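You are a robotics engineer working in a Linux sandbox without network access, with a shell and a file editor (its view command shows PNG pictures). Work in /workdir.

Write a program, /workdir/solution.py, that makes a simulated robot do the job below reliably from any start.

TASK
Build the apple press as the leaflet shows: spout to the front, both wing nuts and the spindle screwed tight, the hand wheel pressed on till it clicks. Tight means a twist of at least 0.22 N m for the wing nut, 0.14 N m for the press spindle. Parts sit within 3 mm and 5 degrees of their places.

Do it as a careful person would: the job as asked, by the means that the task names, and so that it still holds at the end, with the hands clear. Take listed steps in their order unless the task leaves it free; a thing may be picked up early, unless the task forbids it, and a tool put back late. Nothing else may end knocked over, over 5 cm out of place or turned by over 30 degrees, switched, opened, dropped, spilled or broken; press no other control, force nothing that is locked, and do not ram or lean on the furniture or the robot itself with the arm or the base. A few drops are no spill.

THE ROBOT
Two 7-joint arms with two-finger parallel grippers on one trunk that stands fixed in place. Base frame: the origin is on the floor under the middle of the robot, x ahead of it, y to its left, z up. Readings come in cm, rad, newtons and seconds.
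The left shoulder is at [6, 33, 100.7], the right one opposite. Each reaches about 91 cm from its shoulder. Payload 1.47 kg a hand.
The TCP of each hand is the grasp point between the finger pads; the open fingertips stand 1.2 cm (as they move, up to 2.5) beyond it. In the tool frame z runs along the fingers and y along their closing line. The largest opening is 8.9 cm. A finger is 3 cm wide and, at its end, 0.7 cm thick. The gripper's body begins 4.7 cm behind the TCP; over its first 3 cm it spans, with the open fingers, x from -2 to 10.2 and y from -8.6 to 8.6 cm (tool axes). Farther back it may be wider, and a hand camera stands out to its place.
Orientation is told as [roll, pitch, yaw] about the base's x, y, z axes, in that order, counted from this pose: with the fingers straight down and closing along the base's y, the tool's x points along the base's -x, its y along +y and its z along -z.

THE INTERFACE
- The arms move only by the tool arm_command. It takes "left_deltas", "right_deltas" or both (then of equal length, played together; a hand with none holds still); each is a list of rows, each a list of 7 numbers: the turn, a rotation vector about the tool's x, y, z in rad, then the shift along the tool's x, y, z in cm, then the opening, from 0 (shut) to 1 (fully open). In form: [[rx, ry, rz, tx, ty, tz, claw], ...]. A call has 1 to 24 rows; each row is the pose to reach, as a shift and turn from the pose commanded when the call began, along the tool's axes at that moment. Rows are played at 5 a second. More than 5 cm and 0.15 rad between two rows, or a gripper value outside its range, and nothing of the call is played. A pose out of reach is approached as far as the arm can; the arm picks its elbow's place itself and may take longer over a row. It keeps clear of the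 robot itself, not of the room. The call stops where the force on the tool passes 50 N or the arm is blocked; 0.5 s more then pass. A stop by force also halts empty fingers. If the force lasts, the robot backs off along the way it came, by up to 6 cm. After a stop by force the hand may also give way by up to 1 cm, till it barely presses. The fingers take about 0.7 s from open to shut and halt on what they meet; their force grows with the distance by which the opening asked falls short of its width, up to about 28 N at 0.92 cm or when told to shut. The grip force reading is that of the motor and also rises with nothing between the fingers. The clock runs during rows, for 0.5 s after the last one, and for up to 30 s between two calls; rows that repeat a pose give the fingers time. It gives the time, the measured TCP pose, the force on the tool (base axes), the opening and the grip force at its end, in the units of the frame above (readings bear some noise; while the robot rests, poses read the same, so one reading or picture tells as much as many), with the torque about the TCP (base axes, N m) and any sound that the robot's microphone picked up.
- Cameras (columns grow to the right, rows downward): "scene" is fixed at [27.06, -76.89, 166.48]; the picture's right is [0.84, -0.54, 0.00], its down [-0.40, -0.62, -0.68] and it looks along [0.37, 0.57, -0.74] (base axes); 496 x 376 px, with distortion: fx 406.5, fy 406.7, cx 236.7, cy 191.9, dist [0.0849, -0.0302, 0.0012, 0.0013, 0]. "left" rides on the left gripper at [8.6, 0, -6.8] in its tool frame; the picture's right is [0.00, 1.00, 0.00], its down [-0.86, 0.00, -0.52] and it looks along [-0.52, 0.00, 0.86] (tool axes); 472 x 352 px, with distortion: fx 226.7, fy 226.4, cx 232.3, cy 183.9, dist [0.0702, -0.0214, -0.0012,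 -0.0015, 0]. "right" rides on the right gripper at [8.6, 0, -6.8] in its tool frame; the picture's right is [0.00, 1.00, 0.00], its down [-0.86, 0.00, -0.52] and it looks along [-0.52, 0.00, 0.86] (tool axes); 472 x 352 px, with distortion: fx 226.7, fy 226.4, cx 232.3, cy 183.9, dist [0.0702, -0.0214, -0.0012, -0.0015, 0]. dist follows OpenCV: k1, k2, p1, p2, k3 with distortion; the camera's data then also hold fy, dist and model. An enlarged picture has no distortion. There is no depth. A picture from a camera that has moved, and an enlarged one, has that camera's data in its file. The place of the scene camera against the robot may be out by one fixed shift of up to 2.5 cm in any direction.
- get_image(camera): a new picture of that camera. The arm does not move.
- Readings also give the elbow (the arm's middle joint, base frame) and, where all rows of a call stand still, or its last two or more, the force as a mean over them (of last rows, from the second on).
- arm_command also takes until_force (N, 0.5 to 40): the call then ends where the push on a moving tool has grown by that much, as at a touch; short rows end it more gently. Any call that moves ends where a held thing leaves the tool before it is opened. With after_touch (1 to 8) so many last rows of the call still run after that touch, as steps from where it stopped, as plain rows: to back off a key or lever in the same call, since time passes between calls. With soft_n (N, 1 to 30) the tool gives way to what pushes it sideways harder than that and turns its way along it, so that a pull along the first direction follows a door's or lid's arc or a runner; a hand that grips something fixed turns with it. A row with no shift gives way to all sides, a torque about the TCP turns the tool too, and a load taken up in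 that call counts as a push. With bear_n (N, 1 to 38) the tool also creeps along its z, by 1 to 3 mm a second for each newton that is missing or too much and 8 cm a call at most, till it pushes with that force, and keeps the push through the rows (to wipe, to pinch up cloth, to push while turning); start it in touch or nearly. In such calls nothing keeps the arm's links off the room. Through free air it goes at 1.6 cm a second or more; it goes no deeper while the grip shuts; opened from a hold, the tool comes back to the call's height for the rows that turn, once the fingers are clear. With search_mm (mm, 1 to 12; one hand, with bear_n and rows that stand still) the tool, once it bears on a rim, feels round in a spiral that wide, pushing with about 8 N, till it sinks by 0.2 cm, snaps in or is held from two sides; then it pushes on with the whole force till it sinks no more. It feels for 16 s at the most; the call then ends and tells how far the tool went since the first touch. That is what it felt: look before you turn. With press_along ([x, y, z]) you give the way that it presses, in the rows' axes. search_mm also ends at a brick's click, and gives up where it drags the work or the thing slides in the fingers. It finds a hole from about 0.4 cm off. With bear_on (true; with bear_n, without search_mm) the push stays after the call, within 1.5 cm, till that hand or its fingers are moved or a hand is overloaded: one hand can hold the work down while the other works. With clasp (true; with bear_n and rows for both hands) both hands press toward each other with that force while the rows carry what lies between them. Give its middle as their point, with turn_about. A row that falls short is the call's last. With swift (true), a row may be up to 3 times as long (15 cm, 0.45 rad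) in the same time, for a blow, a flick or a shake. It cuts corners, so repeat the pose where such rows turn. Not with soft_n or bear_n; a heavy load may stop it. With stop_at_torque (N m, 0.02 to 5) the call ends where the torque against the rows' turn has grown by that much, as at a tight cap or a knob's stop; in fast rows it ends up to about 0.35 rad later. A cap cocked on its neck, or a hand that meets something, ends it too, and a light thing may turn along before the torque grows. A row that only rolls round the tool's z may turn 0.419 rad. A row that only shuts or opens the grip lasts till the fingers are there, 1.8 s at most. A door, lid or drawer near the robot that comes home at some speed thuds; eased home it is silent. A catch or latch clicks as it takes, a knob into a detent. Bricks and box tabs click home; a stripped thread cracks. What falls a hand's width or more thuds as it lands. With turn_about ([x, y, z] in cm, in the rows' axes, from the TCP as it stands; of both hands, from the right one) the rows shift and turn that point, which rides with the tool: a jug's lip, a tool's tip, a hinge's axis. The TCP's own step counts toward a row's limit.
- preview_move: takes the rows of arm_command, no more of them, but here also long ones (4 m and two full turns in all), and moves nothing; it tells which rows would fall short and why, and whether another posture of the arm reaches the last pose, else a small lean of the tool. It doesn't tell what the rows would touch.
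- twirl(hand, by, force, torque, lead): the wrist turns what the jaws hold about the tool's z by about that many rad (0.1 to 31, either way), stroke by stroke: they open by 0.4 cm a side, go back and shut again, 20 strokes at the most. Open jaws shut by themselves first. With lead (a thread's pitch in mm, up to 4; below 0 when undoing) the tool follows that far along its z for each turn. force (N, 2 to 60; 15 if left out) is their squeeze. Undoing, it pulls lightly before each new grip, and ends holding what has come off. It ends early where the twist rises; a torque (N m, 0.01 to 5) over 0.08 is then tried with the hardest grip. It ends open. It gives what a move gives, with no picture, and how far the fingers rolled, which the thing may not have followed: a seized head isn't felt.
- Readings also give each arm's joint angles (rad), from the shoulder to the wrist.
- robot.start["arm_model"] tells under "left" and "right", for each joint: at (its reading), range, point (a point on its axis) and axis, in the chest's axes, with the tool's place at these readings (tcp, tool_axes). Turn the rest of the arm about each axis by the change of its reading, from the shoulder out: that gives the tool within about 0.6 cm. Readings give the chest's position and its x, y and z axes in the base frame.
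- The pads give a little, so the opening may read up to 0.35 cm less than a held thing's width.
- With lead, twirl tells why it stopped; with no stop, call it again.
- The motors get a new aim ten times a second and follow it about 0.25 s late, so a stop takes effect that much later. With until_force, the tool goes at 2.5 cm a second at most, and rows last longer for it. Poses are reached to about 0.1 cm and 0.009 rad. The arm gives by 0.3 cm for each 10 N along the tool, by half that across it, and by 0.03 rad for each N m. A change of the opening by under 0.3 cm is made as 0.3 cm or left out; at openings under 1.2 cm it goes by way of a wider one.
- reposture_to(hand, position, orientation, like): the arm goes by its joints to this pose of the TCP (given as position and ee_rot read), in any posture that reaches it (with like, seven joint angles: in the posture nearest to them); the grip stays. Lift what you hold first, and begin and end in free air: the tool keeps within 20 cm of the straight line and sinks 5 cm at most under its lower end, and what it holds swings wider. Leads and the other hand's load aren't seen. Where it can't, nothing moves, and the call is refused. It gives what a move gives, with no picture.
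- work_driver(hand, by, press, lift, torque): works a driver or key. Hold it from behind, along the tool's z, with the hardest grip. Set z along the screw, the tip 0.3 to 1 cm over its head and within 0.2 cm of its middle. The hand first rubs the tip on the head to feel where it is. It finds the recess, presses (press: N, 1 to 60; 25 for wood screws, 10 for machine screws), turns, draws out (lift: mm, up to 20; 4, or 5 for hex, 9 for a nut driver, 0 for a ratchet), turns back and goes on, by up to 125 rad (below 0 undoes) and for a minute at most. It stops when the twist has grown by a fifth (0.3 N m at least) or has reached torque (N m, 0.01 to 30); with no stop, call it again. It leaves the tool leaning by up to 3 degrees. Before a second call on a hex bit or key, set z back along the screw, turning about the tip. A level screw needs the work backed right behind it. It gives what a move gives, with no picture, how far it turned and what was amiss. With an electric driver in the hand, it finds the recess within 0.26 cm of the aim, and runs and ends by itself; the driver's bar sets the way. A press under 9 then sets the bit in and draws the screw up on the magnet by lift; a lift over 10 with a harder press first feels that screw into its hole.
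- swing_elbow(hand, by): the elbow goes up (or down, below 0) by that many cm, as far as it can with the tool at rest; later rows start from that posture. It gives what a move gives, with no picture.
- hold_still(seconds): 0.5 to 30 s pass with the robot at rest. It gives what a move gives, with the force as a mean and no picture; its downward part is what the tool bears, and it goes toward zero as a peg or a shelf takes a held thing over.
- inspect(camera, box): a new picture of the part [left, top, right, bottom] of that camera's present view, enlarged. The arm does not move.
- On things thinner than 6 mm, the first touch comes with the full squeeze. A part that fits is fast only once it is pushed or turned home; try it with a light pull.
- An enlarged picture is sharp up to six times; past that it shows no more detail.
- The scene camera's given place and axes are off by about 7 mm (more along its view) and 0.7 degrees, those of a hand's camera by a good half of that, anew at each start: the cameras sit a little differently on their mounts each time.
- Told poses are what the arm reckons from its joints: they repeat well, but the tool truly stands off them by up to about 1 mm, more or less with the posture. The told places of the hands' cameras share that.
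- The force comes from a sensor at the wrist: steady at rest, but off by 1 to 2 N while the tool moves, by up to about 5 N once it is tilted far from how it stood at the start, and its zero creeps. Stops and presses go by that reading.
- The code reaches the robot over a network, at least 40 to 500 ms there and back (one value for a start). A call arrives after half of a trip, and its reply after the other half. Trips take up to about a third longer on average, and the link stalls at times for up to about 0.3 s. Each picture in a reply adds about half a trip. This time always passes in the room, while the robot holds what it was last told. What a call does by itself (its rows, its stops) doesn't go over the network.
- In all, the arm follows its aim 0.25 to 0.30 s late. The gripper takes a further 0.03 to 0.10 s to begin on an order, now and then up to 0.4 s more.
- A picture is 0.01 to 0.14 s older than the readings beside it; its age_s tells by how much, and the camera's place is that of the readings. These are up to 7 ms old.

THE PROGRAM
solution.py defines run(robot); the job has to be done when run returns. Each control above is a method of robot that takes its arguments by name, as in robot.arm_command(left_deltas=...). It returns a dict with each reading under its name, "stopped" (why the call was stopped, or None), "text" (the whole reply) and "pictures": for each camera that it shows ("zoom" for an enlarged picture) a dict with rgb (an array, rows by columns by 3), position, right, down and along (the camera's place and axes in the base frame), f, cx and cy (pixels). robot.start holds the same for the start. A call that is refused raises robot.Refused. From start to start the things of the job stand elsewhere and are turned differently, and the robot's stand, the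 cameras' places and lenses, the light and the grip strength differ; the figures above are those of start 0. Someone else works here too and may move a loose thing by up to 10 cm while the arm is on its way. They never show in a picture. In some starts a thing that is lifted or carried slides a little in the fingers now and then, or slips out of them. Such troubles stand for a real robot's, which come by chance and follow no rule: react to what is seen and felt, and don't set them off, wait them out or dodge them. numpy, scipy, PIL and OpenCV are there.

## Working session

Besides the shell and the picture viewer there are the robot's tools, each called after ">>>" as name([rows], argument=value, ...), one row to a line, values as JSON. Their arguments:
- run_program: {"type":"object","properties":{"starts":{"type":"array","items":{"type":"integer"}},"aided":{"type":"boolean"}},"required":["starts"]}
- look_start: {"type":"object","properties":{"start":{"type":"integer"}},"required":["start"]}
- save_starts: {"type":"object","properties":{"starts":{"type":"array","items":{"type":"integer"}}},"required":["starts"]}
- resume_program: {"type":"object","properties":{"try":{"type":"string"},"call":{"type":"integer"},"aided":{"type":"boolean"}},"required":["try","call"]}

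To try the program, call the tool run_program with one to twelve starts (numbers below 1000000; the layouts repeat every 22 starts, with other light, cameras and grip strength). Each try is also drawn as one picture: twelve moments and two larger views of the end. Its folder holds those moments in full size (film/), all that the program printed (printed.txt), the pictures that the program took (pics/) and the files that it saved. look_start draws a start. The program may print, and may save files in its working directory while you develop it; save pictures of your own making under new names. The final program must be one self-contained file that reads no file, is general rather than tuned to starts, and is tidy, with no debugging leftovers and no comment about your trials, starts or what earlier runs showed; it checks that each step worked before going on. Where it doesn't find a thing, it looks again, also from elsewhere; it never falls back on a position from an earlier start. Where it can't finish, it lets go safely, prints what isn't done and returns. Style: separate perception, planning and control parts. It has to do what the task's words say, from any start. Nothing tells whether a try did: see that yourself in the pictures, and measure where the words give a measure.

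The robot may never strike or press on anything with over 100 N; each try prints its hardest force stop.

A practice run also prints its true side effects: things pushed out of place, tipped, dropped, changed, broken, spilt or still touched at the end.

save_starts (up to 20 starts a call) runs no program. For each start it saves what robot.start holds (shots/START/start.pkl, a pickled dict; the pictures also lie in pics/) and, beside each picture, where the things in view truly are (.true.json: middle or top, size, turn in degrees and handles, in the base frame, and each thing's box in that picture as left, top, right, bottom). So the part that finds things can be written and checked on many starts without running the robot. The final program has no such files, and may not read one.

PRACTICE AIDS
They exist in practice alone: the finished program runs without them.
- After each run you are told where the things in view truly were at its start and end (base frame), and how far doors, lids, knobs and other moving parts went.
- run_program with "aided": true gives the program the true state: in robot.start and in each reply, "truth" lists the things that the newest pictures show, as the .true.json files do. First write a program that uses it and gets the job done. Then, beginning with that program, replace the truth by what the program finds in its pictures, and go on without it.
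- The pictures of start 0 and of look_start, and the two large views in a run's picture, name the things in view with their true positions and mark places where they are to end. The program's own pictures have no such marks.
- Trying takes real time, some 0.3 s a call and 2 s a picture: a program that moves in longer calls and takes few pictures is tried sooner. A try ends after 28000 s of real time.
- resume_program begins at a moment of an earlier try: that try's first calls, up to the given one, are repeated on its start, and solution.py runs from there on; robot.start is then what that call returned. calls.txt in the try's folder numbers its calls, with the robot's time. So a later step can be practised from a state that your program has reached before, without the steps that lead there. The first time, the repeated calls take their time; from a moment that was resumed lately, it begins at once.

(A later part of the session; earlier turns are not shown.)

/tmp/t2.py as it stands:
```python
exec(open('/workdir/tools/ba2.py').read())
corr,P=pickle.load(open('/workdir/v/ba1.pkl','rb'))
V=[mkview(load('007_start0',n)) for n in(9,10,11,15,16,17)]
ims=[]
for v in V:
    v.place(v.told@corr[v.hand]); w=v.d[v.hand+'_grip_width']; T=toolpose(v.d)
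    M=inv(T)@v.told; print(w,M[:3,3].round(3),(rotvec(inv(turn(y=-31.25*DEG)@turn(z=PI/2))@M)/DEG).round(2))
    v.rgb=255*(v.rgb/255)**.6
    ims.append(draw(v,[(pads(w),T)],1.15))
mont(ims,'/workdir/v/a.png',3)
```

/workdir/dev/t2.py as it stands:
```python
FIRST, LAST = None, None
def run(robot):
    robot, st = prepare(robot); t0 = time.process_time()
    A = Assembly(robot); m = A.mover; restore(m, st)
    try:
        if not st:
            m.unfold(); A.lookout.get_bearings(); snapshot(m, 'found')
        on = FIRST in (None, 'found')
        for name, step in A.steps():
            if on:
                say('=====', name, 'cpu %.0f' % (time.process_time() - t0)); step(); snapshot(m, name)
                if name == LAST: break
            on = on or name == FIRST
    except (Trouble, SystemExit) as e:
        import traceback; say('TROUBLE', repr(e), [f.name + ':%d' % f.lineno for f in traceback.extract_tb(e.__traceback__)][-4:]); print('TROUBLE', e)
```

View /workdir/v/a.png

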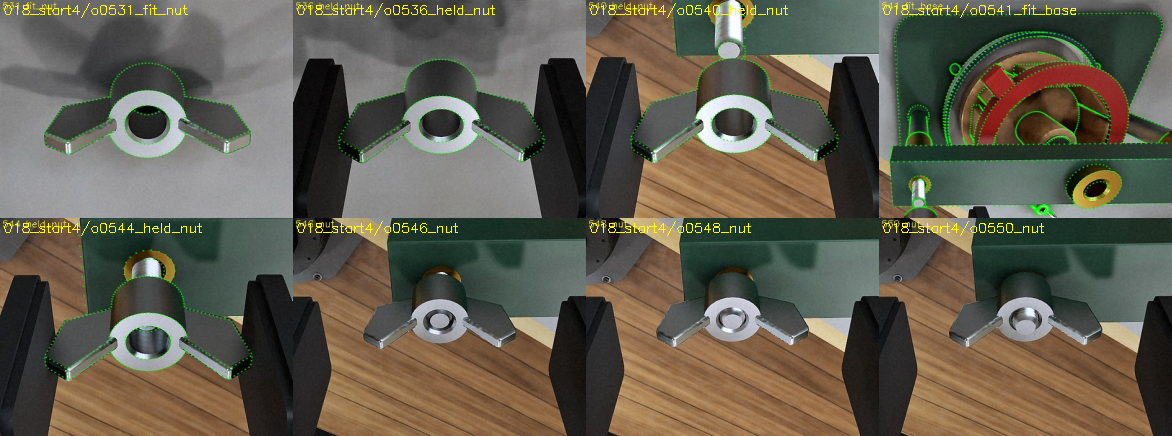

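```bash
cd /workdir; ls; wc -l src/*.py dev/*.py; cat build.sh res.sh
```

```text
__pycache__
build.sh
dev
exp
fl
lg
pics
res.sh
runs
shots
solution.py
src
start0
tools
v
   257 src/a_geometry.py
   230 src/b_parts.py
   298 src/c_fitting.py
   241 src/d_finding.py
   105 src/e_kinematics.py
   500 src/f_planning.py
   193 src/g_control.py
   177 src/h_lookout.py
   117 src/i_handling.py
    55 src/j_assembly.py
    26 dev/_m.py
     2 dev/_state.py
    21 dev/e1.py
    11 dev/e2.py
   117 dev/hooks.py
    12 dev/t1.py
    15 dev/t2.py
  2377 total
#!/bin/bash
# ./build.sh            -> final solution.py
# ./build.sh dev/x.py.. -> solution.py with development hooks appended
cd /workdir
cat src/[a-z]_*.py "$@" > solution.py
python3 -m py_compile solution.py && wc -l solution.py
#!/bin/bash
# ./res.sh RUN TAG [LAST] [main]  -> solution.py that goes on from a snapshot; prints the call number
cd /workdir
python3 - "$@" <<'P' > dev/_state.py
import sys,pickle,zlib,base64
run,tag=sys.argv[1:3]; last=sys.argv[3] if len(sys.argv)>3 else None
st=pickle.load(open(f'runs/{run}/state_{tag}.pkl','rb'))
print('STATE = %r\nFIRST, LAST = %r, %r'%(base64.b64encode(zlib.compress(pickle.dumps(st))).decode(),tag,last))
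print('resume',run,'call',st['calls'],file=sys.stderr)
P
./build.sh dev/hooks.py ${4:-dev/t2.py} dev/_state.py
```

```bash
cd /workdir; cat src/a_geometry.py src/b_parts.py
```

```text
"""Builds the apple press with two arms.

The file has five parts: geometry, the catalogue of parts, perception, planning and control.
Lengths are in cm, angles in rad, and poses are 4 x 4 matrices in the robot's base frame.
"""
import functools
import itertools
from dataclasses import dataclass, field

import cv2
import numpy as np
from scipy.spatial.transform import Rotation

# ======================================================================================
# Geometry
# ======================================================================================

PI = np.pi
DEG = PI / 180
EYE = np.eye(4)
UP = np.array([0.0, 0.0, 1.0])


def unit(v):
    v = np.asarray(v, float)
    return v / np.maximum(np.linalg.norm(v, axis=-1, keepdims=True), 1e-12)


def wrap(angle, period=2 * PI):
    return (angle + period / 2) % period - period / 2


def shift(x=0.0, y=0.0, z=0.0):
    pose = np.eye(4)
    pose[:3, 3] = x, y, z
    return pose


def turn(x=0.0, y=0.0, z=0.0):
    """The pose that turns by the rotation vector (x, y, z)."""
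    pose = np.eye(4)
    pose[:3, :3] = cv2.Rodrigues(np.array([x, y, z], float))[0]
    return pose


def inv(pose):
    back = np.eye(4)
    back[:3, :3] = pose[:3, :3].T
    back[:3, 3] = -pose[:3, :3].T @ pose[:3, 3]
    return back


def apply(pose, points):
    return np.asarray(points, float) @ pose[:3, :3].T + pose[:3, 3]


def rotvec(pose):
    return Rotation.from_matrix(pose[:3, :3]).as_rotvec()


def yaw_of(pose):
    return np.arctan2(pose[1, 0], pose[0, 0])


def tilt_of(pose):
    return np.arccos(np.clip(pose[2, 2], -1, 1))


def about(point, rotation):
    return shift(*point) @ rotation @ shift(*-np.asarray(point))


def gap(a, b):
    """Distance and angle between two poses."""
    step = inv(a) @ b
    return np.linalg.norm(step[:3, 3]), np.linalg.norm(rotvec(step))


def blend(a, b, share):
    step = inv(a) @ b
    return a @ shift(*share * step[:3, 3]) @ turn(*share * rotvec(step))


def spread(a, b, spacing):
    """Evenly spaced points between a and b, without the ends."""
    a, b = np.asarray(a, float), np.asarray(b, float)
    count = max(1, int(round(np.linalg.norm(b - a) / spacing)))
    return a + (b - a) * ((np.arange(count) + 0.5) / count)[:, None]


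def thinned(rows, limit):
    return rows[np.linspace(0, len(rows) - 1, min(limit, len(rows))).astype(int)]


def rectangle(half_x, half_y, corner=0.0, facets=1):
    """Outline of a rectangle, anticlockwise, with its corners cut or rounded."""
    points = []
    for k, (sx, sy) in enumerate(((1, 1), (-1, 1), (-1, -1), (1, -1))):
        for a in np.linspace(0, PI / 2, facets + 1 if corner else 1) + k * PI / 2:
            points.append((sx * (half_x - corner) + corner * np.cos(a), sy * (half_y - corner) + corner * np.sin(a)))
    return np.array(points)


def polygon(radius, sides):
    a = np.arange(sides) * 2 * PI / sides
    return radius * np.column_stack([np.cos(a), np.sin(a)])


def edge_rows(points, tangent, normal_a, normal_b, crease):
    """Edge samples as rows of: point, tangent, the two faces' normals, and 1 if it shows as a crease."""
    columns = [np.broadcast_to(c, points.shape) for c in (points, tangent, normal_a, normal_b)]
    return np.hstack(columns + [np.full((len(points), 1), float(crease))])


def moved_rows(pose, rows):
    """Rows that begin with a point and go on with directions, taken into another frame."""
    out = rows.copy()
    for k in range(0, rows.shape[1] - 2, 3):
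        out[:, k:k + 3] = rows[:, k:k + 3] @ pose[:3, :3].T
    out[:, :3] += pose[:3, 3]
    return out


def line_mark(outline, z, spacing, at=EYE):
    """Edge samples of a closed outline that is drawn on, or sunk into, an upward face."""
    corners = np.column_stack([outline, np.full(len(outline), z)])
    rows = [edge_rows(spread(a, b, spacing), unit(b - a), UP, UP, True)
            for a, b in zip(corners, np.roll(corners, -1, axis=0))]
    return moved_rows(at, np.vstack(rows))


def round_mark(radius, z, spacing, at=EYE):
    around = np.pad(polygon(1.0, max(20, int(2 * PI * radius / spacing))), ((0, 0), (0, 1)))
    return moved_rows(at, edge_rows(around * radius + UP * z, np.cross(UP, around), UP, UP, True))


class Solid:
    """A ring, a disc or a convex outline, drawn out along z from `low` to `high`."""

    def __init__(self, colour, low, high, radius=None, bore=0.0, outline=None, bevel=(0.0, 0.0), at=EYE):
        self.colour, self.low, self.high, self.bore, self.bevel = colour, low, high, bore, bevel
        self.at, self.back, self.round = at, inv(at), outline is None
        self.outline = polygon(radius, 72) if self.round else np.asarray(outline, float)
        sides = unit(np.roll(self.outline, -1, axis=0) - self.outline)
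        self.normals = np.column_stack([sides[:, 1], -sides[:, 0]])
        self.offsets = (self.normals * self.outline).sum(1)
        self.radius = np.linalg.norm(self.outline, axis=1).max()
        self.middle = apply(at, (0, 0, (low + high) / 2))
        self.extent = np.hypot(self.radius, (high - low) / 2)
        self.corners = apply(at, [(*p, z) for p in thinned(self.outline, 24) for z in (low, high)])

    def distance(self, points):
        """Signed distance of points that are given in the part's frame."""
        p = apply(self.back, points)
        if self.round:
            r = np.hypot(p[:, 0], p[:, 1])
            side = np.maximum(r - self.radius, self.bore - r) if self.bore else r - self.radius
        else:
            side = (p[:, :2] @ self.normals.T - self.offsets).max(1)
        end = np.maximum(self.low - p[:, 2], p[:, 2] - self.high)
        return np.where((side > 0) & (end > 0), np.hypot(side, end), np.maximum(side, end))

    def hides(self, points, eye, shrink):
        """Which of the lines from the points to the eye pass through the solid."""
        p = apply(self.back, points)
        d = apply(self.back, eye) - p
        dz = np.where(np.abs(d[:, 2]) < 1e-9, 1e-9, d[:, 2])
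        ta, tb = (self.low + shrink - p[:, 2]) / dz, (self.high - shrink - p[:, 2]) / dz
        enter, leave = np.maximum(np.minimum(ta, tb), 0), np.minimum(np.maximum(ta, tb), 1)
        p, d = p[:, :2], d[:, :2]
        if self.round:
            nearest = np.clip(-(p * d).sum(1) / ((d * d).sum(1) + 1e-12), enter, np.maximum(enter, leave))
            r = [np.linalg.norm(p + t[:, None] * d, axis=1) for t in (nearest, enter, leave)]
            through = r[0] < self.radius - shrink
            if self.bore:
                through &= np.maximum(r[1], r[2]) > self.bore + shrink
            return through & (enter < leave)
        rate = d @ self.normals.T
        rate[np.abs(rate) < 1e-9] = 1e-9
        t = (self.offsets - shrink - p @ self.normals.T) / rate
        enter = np.maximum(enter, np.where(rate < 0, t, -np.inf).max(1))
        return enter < np.minimum(leave, np.where(rate > 0, t, np.inf).min(1))

    def _walls(self):
        """The outline and, for a ring, the bore: (corners, outward normals of the sides, bevels)."""
        yield self.outline, self.normals, self.bevel
        if self.bore:
            yield self.outline * self.bore / self.radius, -self.normals, (0.0, 0.0)

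    def edges(self, spacing):
        rows = []
        for corners, normals, (foot, top) in self._walls():
            corners, normals = (np.pad(a, ((0, 0), (0, 1))) for a in (corners, normals))
            skip = max(1, min(3, int(spacing / np.linalg.norm(corners[1] - corners[0])))) if self.round else 1
            for k, (a, b, n) in enumerate(zip(corners, np.roll(corners, -1, axis=0), normals)):
                upright = spread(a + UP * (self.low + foot), a + UP * (self.high - top), spacing)
                rows.append(edge_rows(upright, UP, n, normals[k - 1], n @ normals[k - 1] < 0.5))
                if k % skip:
                    continue
                along, tangent = spread(a, b, spacing), unit(b - a)
                for z, out, bevel in ((self.low, -UP, foot), (self.high, UP, top)):
                    if bevel:
                        slope = unit(n + out)
                        rows.append(edge_rows(along + UP * z - out * bevel, tangent, n, slope, False))
                        rows.append(edge_rows(along + UP * z - n * bevel, tangent, slope, out, False))
                    else:
                        rows.append(edge_rows(along + UP * z, tangent, n, out, True))
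        return moved_rows(self.at, np.vstack(rows))

    def skin(self, spacing):
        """Rows of (point, normal) that cover the surface."""
        rows = []
        levels = np.linspace(self.low, self.high, 2 + int((self.high - self.low) / spacing))
        for corners, normals, _ in self._walls():
            skip = max(1, min(9, int(spacing / np.linalg.norm(corners[1] - corners[0])))) if self.round else 1
            for a, b, n in list(zip(corners, np.roll(corners, -1, axis=0), normals))[::skip]:
                for p in np.linspace(a, b, 1 + int(np.linalg.norm(b - a) / spacing), endpoint=False):
                    rows += [(*p, z, *n, 0) for z in levels]
        (x0, y0), (x1, y1) = self.outline.min(0), self.outline.max(0)
        grid = np.array([(x, y, self.low) for x in spread([x0], [x1], spacing)[:, 0]
                         for y in spread([y0], [y1], spacing)[:, 0]])
        grid = grid[self.distance(apply(self.at, grid)) < 1e-6]
        rows += [(x, y, z, 0, 0, up) for x, y, _ in grid for z, up in ((self.low, -1), (self.high, 1))]
        return moved_rows(self.at, np.array(rows))


def block(colour, x, y, z, at=EYE):
    """A box between the given pairs of bounds."""
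    outline = rectangle(abs(x[1] - x[0]) / 2, abs(y[1] - y[0]) / 2)
    return Solid(colour, min(z), max(z), outline=outline, at=at @ shift(np.mean(x), np.mean(y)))


class Shape:
    """A rigid thing made of solids, with the edges that a camera can see on it."""

    def __init__(self, solids, spacing, marks=(), drawn=None):
        self.solids, self.spacing = solids, spacing
        drawn = solids if drawn is None else drawn
        self.edges = np.vstack([np.zeros((0, 13))] + [s.edges(spacing) for s in drawn] + list(marks))
        skins = [s.skin(min(2 * spacing, max(0.5, s.extent / 3))) for s in solids]
        colours = np.concatenate([[s.colour] * len(k) for s, k in zip(solids, skins)])
        skin = np.vstack(skins)
        outside = self.distance(skin[:, :3]) > -0.05
        self.skin, self.colours = skin[outside], colours[outside]
        self.points = self.skin[:, :3]
        self.middle = (self.points.min(0) + self.points.max(0)) / 2
        self.half = self.points.max(0) - self.middle + 0.1
        self.extent = np.linalg.norm(self.points - self.middle, axis=1).max()

    def distance(self, points):
        return np.min([s.distance(points) for s in self.solids], axis=0)

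    def hides(self, points, eye, shrink=0.02):
        hidden = np.zeros(len(points), bool)
        for solid in self.solids:
            hidden |= solid.hides(points, eye, max(solid.bevel) * 0.6 + shrink)
        return hidden


# ======================================================================================
# Catalogue: the parts of the press and the hand
# ======================================================================================

POST_X, POST_TOP, ROD_TOP, BASE_TOP = 10.76, 9.5, 17.9, 1.29
PAN_FLOOR, DISC_FACE, DISC_TOP, SLOT_RADIUS, SLOT_FLOOR = 0.4, 1.8, 3.2, 4.9, 0.6
STAVE_LENGTH, SPACER_LENGTH, BEAM_TOP, BUSH_TOP = 7.5, 4.0, 2.4, 3.2
THREAD_LENGTH, COLLAR_TOP, PIN_TOP, HOLDER_FLOOR = 5.1, 6.7, 8.08, 0.8
HOOP_RECESS, HUB_TOP = 1.4, 2.6
FLIP = turn(x=PI)


@dataclass
class Site:
    """A place where the jaws can close on a part: across the y of `at`, coming along its -z or askew of it.

    The fingertips reach one of the `depths` beyond it; askew, the pads may stand off sideways by `offsets`.
    """
    at: np.ndarray
    width: float
    depths: tuple
    cost: float = 0.0
    askew: float = 90 * DEG
    offsets: tuple = (0, 0.5, 0.95)


@dataclass
class Kind:
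    """A kind of thing.

    `stances` are the ways it can rest on the table, each with the range of yaws that change its outline much;
    `spins` are turns about its own axis that show only in details, and `twins` are turns that leave it the same.
    """
    name: str
    shape: Shape
    colour: str
    stances: list
    twins: list = field(default_factory=lambda: [EYE])
    sites: list = field(default_factory=list)
    count: int = 1
    spins: list = field(default_factory=list)

    @property
    def steady(self):
        """The stances in which it may be set down for a while, each with the range of yaws that differ."""
        return {"pan": [(EYE, 2 * PI)], "hoop": [(EYE, PI)], "disc": [(EYE, PI / 4)], "plate": self.stances[:1],
                "spacer": self.stances[:1], "stave": self.stances[:1]}.get(self.name, self.stances)


def turns(count, flips=False):
    return [turn(z=2 * PI * k / count) @ flip for k in range(count) for flip in ([EYE, flips] if flips is not False else [EYE])]


def spins(period, step=3):
    return [turn(z=a * DEG) for a in np.arange(0, period, step)]


def on_side(height, lean=0.0):
    return shift(z=height) @ turn(x=PI / 2 - lean)


def base_kind():
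    solids = [Solid("green", 0, BASE_TOP, outline=rectangle(13, 9.5, 1.95, 5), bevel=(0, 0.15))]
    for side in (-1, 1):
        post = shift(side * POST_X)
        solids += [Solid("green", BASE_TOP, 1.9, 1.19, bevel=(0, 0.3), at=post),
                   Solid("steel", BASE_TOP, POST_TOP, 0.9, at=post), Solid("steel", POST_TOP, ROD_TOP, 0.37, at=post)]
        solids += [Solid("green", BASE_TOP, 2.47, 0.46, bevel=(0, 0.3), at=shift(side * x, y))
                   for x, y in ((1.48, -8.4), (6.98, 4.9))]
    label = line_mark(rectangle(3.0, 1.13), BASE_TOP, 0.2, shift(8.54, -7.84))
    sites = [Site(shift(side * POST_X, 0, POST_TOP - 1.2) @ spin, 1.8, (1.4,), 0.0, 45 * DEG, (0,))
             for side in (-1, 1) for spin in turns(24)[:12]]
    return Kind("base", Shape(solids, 0.4, [label]), "green", [(EYE, PI)], sites=sites, spins=turns(2))


def pan_kind():
    solids = [Solid("white", 0, 2.19, 8.0, 7.69), Solid("blue", 2.19, 2.4, 8.0, 7.69),
              Solid("white", PAN_FLOOR, 1.38, 0.8, bevel=(0, 0.2)),
              Solid("white", 7.9, 11.2, 0.6, at=shift(z=0.84) @ turn(x=PI / 2))]
    shape = Shape(solids + [Solid("white", 0, PAN_FLOOR, 7.9)], 0.4, drawn=solids)
    sites = [Site(shift(z=0.85) @ spin, 1.6, (0.4, 0.25, 0.1), askew=45 * DEG) for spin in turns(12)[:6]]
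    sites += [Site(spin @ shift(0, 7.77, 1.5), 0.47, (1.0, 0.5), 4.0, 45 * DEG) for spin in turns(12)]
    return Kind("pan", shape, "blue", [(EYE, 0)], sites=sites, spins=spins(360))


def slot(k):
    return turn(z=k * PI / 4) @ shift(0, SLOT_RADIUS, SLOT_FLOOR)


def disc_kind():
    solids = [Solid("wood", 0, DISC_FACE, 6.3, bevel=(0, 0.08)), Solid("wood", DISC_FACE, DISC_TOP, 1.58, bevel=(0, 0.1))]
    slots = [line_mark(rectangle(1.62, 0.42), DISC_FACE - SLOT_FLOOR, 0.25, slot(k)) for k in range(8)]
    sites = [Site(shift(z=2.55) @ turn(z=k * PI / 12), 3.16, (0.6, 0.35), askew=45 * DEG) for k in range(3)]
    return Kind("disc", Shape(solids, 0.3, slots), "wood", [(EYE, 0)], turns(8), sites, spins=spins(45))


def stave_kind():
    shape = Shape([Solid("wood", 0, STAVE_LENGTH, outline=rectangle(1.6, 0.4, 0.1), bevel=(0.1, 0.1))], 0.2)
    sites = [Site(shift(z=6.3), 0.8, (1.0, 0.5)),
             Site(shift(z=6.4) @ turn(z=PI / 2), 3.2, (0.9, 0.4, 0.1), 0.8, offsets=(0, 0.5, -0.8, -1.2))]
    stances = [(on_side(0.4), PI), (on_side(1.6) @ turn(z=PI / 2), PI), (EYE, PI)]
    return Kind("stave", shape, "wood", stances, turns(2, about((0, 0, STAVE_LENGTH / 2), FLIP)), sites, 8)


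def hoop_kind():
    wall, flange = Solid("red", 0, 1.62, 6.02, 5.8), Solid("red", HOOP_RECESS, 1.62, 6.0, 4.7)
    lugs = [Solid("red", 0.2, 1.4, outline=rectangle(0.8, 1.05, 0.1), bevel=(0.08, 0.08), at=spin @ shift(0, 6.75)) for spin in turns(2)]
    opening = flange.edges(0.3)
    opening = opening[(np.hypot(opening[:, 0], opening[:, 1]) < 5) & (opening[:, 12] > 0)]
    shape = Shape([wall, flange] + lugs, 0.3, [opening], [Solid("red", 0, 1.62, 6.02)] + lugs)
    sites = [Site(shift(0, y, 1.0) @ turn(z=PI / 2), 1.6, (0.8, 0.5, 0.25), 0.5, 50 * DEG) for y in (7.1, 7.7)]
    sites += [Site(turn(z=a * DEG) @ shift(0, 5.34, 1.0), 1.45, (0.8, 0.4), 3.0, 50 * DEG) for a in range(30, 151, 15)]
    return Kind("hoop", shape, "red", [(EYE, 0)], turns(2), sites, spins=spins(180))


def plate_kind():
    solids = [Solid("wood", 0, 1.18, 4.35, bevel=(0.1, 0.1)), Solid("wood", 1.18, 6.1, 1.59, bevel=(0, 0.2)),
              Solid("steel", 6.1, 6.2, 1.04)]
    return Kind("plate", Shape(solids, 0.25), "wood", [(EYE, 0), (on_side(3.92, 29.5 * DEG) @ shift(z=-0.3), 2 * PI)],
                turns(24), [Site(shift(z=4.8), 3.18, (1.3, 0.7))])


def spacer_kind():
    ends = [round_mark(0.54, 0, 0.15, at) for at in (shift(z=SPACER_LENGTH), FLIP)]
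    shape = Shape([Solid("brass", 0, SPACER_LENGTH, 1.09)], 0.15, ends)
    return Kind("spacer", shape, "brass", [(EYE, 0), (on_side(1.09), PI)],
                turns(24, about((0, 0, SPACER_LENGTH / 2), FLIP)),
                [Site(shift(z=3.0), 2.18, (1.0, 0.5), offsets=(0, 0.5, -0.7))], 2)


def beam_kind():
    solids = [block("green", (-12.6, 12.6), (-1.7, 1.7), (0, BEAM_TOP)), Solid("brass", BEAM_TOP, BUSH_TOP, 1.4)]
    marks = [round_mark(0.65, BUSH_TOP, 0.2)]
    marks += [round_mark(r, BEAM_TOP, 0.2, shift(side * POST_X)) for side in (-1, 1) for r in (0.7, 0.41)]
    return Kind("beam", Shape(solids, 0.35, marks), "green", [(EYE, PI)], turns(2),
                [Site(shift(z=1.5), 3.4, (1.2, 0.7), askew=40 * DEG)])


def nut_kind():
    wing = [(0.8, 0.27), (1.95, 0.77), (2.25, 1.87), (1.72, 2.24), (0.8, 1.37)]
    solids = [Solid("steel", 0, 1.32, 0.9, 0.52)]
    solids += [Solid("steel", -0.17, 0.17, outline=wing, at=spin @ turn(x=PI / 2)) for spin in turns(2)]
    sites = [Site(shift(z=1.87) @ turn(z=PI / 2), 4.5, (1.2, 0.7, 0.5, 0.35), offsets=(0, 0.5, -0.5, -0.7, -0.9))]
    return Kind("nut", Shape(solids, 0.1), "steel", [(EYE, PI), (on_side(0.9), 2 * PI)], turns(2), sites, 2)


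def spindle_kind():
    solids = [Solid("steel", 0, THREAD_LENGTH, 0.56, bevel=(0.1, 0)),
              Solid("steel", THREAD_LENGTH, COLLAR_TOP, outline=polygon(1.4, 12), at=turn(z=PI / 12)),
              Solid("steel", COLLAR_TOP, PIN_TOP, 0.49, bevel=(0, 0.15))]
    sites = [Site(shift(z=COLLAR_TOP - 0.8), 2.7, (0.9, 0.5), offsets=(0, 0.5, -0.5, -0.9)),
             Site(shift(z=PIN_TOP - 0.6), 0.98, (0.5,), 1.5, offsets=(0, 1.2)),
             Site(shift(z=THREAD_LENGTH - 1.7), 1.16, (0.5,), 2.0, offsets=(0, -0.9))]
    return Kind("spindle", Shape(solids, 0.15), "steel", [(on_side(1.37), 2 * PI)], turns(12), sites, spins=spins(30, 5))


def wheel_kind():
    solids = [Solid("red", 0, 1.0, 4.57, 3.77, bevel=(0.23, 0.23)), Solid("red", 0, HUB_TOP, 1.3, bevel=(0, 0.23))]
    solids += [Solid("red", 1.2, 3.9, 0.3, at=spin @ shift(z=0.55) @ turn(y=PI / 2)) for spin in turns(5)]
    sites = [Site(shift(z=1.8) @ turn(z=k * 14.4 * DEG), 2.6, (0.7, 0.4), askew=45 * DEG) for k in range(5)]
    return Kind("wheel", Shape(solids, 0.25), "red", [(EYE, 0)], turns(5), sites, spins=spins(72, 4))


def rack_slots(rack):
    return [rack @ shift(4.6 * (i - 1.5), y, 0.6) for i in range(4) for y in (-3.2, 3.2)]


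KINDS = {kind.name: kind for kind in (
    base_kind(), beam_kind(), pan_kind(), disc_kind(), hoop_kind(), wheel_kind(), plate_kind(),
    Kind("rack", Shape([block("brown", (-9.5, 9.5), (-5, 5), (0, 1.8))], 0.4), "brown", [(EYE, PI)], turns(2)),
    stave_kind(),
    Kind("holder", Shape([Solid("brown", 0, 2.8, 2.2)], 0.2, [round_mark(0.65, 2.8, 0.2)]), "brown", [(EYE, 0)]),
    spacer_kind(), spindle_kind(), nut_kind())}

FULL_OPENING = 8.88
CAMERA_MOUNT = shift(8.63, 0, -6.8) @ turn(y=-31.25 * DEG) @ turn(z=PI / 2)


def fingertip(opening):
    """How far the fingertips stand beyond the TCP; the linkage carries them forward as it shuts."""
    return np.sqrt(5.5 ** 2 - (opening / 2 - 0.893) ** 2) - 2.97


@functools.lru_cache(None)
def finger_outline(opening):
    """The two fingers as the hand's camera sees them, in the tool frame."""
    tip, solids = fingertip(opening) - 0.04, []
    for side in turns(2):
        at = side @ shift(0, opening / 2, tip) @ turn(x=-PI / 2)
        solids += [Solid("black", 0, 0.23, outline=rectangle(1.51, 1.876, 0.284, 3) + (0, 1.95), bevel=(0.05, 0), at=at),
                   Solid("black", 0.23, 0.705, outline=rectangle(1.584, 1.95, 0.334, 3) + (0, 1.95), at=at),
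                   Solid("black", 0.705, 1.36, outline=rectangle(0.857, 2, 0.686, 4) + (0, 2.8), at=at)]
    shape = Shape(solids, 0.12)
    shape.edges = shape.edges[shape.edges[:, 2] > tip - 2.9]
    shape.edges[:, 12] = 0
    return shape


@functools.lru_cache(None)
def finger_screen(opening):
    """Blocks that cover all that the fingers hide in the hand's picture, in the tool frame."""
    tip, y, solids = fingertip(opening), opening / 2, []
    for side in turns(2):
        solids += [block("black", (-1.65, 1.65), (y - 0.03, y + 0.8), (tip - 4.0, tip + 0.05), side),
                   block("black", (-0.95, 0.95), (y, y + 1.45), (tip - 4.0, tip - 0.7), side),
                   block("black", (-1.6, 1.6), (y - 0.1, y + 2.0), (tip - 6.0, tip - 3.8), side),
                   block("black", (-1.6, 1.6), (0.5 * y - 0.3, y + 5.0), (tip - 9.0, tip - 4.8), side)]
    return Shape(solids, 3.0, drawn=[])


@functools.lru_cache(None)
def hand_balls(opening):
    """Balls (x, y, z, radius) that cover the hand, in the tool frame; those on the pads have no radius."""
    tip, y = fingertip(opening), opening / 2
    pad = [(x, tip - d) for x in np.linspace(-1.55, 1.55, 6) for d in np.arange(0, 4, 0.62)]
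    pad = [(0.92 * x, z - 0.1) if abs(x) > 1.5 and z == tip else (x, z) for x, z in pad]
    half = [(x, y + out, z, 0) for x, z in pad for out in (0, 0.7)]
    half += [(x, y + 1.36, tip - d, 0) for x in (-0.7, 0, 0.7) for d in np.arange(1.0, 4.2, 0.6)]
    knuckle, elbow = np.array([y + 1.1, tip - 4.7]), np.array([0.8 * y + 4.3, tip - 6.7 - 0.25 * y])
    links = np.vstack([np.linspace(knuckle, elbow, 7), np.linspace(elbow, (4.5, -8.5), 4)])
    half += [(x, *p, 0.75) for p in links for x in (-0.4, 0.4)]
    half += [(x, *p, 0.7) for p in np.linspace(knuckle, (1.8, -5.2), 5) for x in (-0.8, 0.8)]
    half += [(x * (1.2 + 0.16 * d), side * (4.1 - 0.06 * d), -5.7 - d, 1.0) for d in np.arange(0, 10, 1.5)
             for x, side in ((-1, 0.15), (-1, 0.5), (-1, 0.9), (0, 1), (1, 0.9), (1, 0.5), (1, 0.15), (0, 0.3))]
    half = np.array(half)
    rest = [(9.2, 0, -8.1, 2.0), (-4.4, 0, -11.9, 2.6), (0, 0, -17, 4.4), (0, 0, -21, 4.4), (0, 0, -24.5, 4.6)]
    rest += [(*p, 1.0) for p in np.linspace((8, 0, -9), (3, 0, -12.2), 5)]
    return np.vstack([half, half * (1, -1, 1, 1), rest])
```

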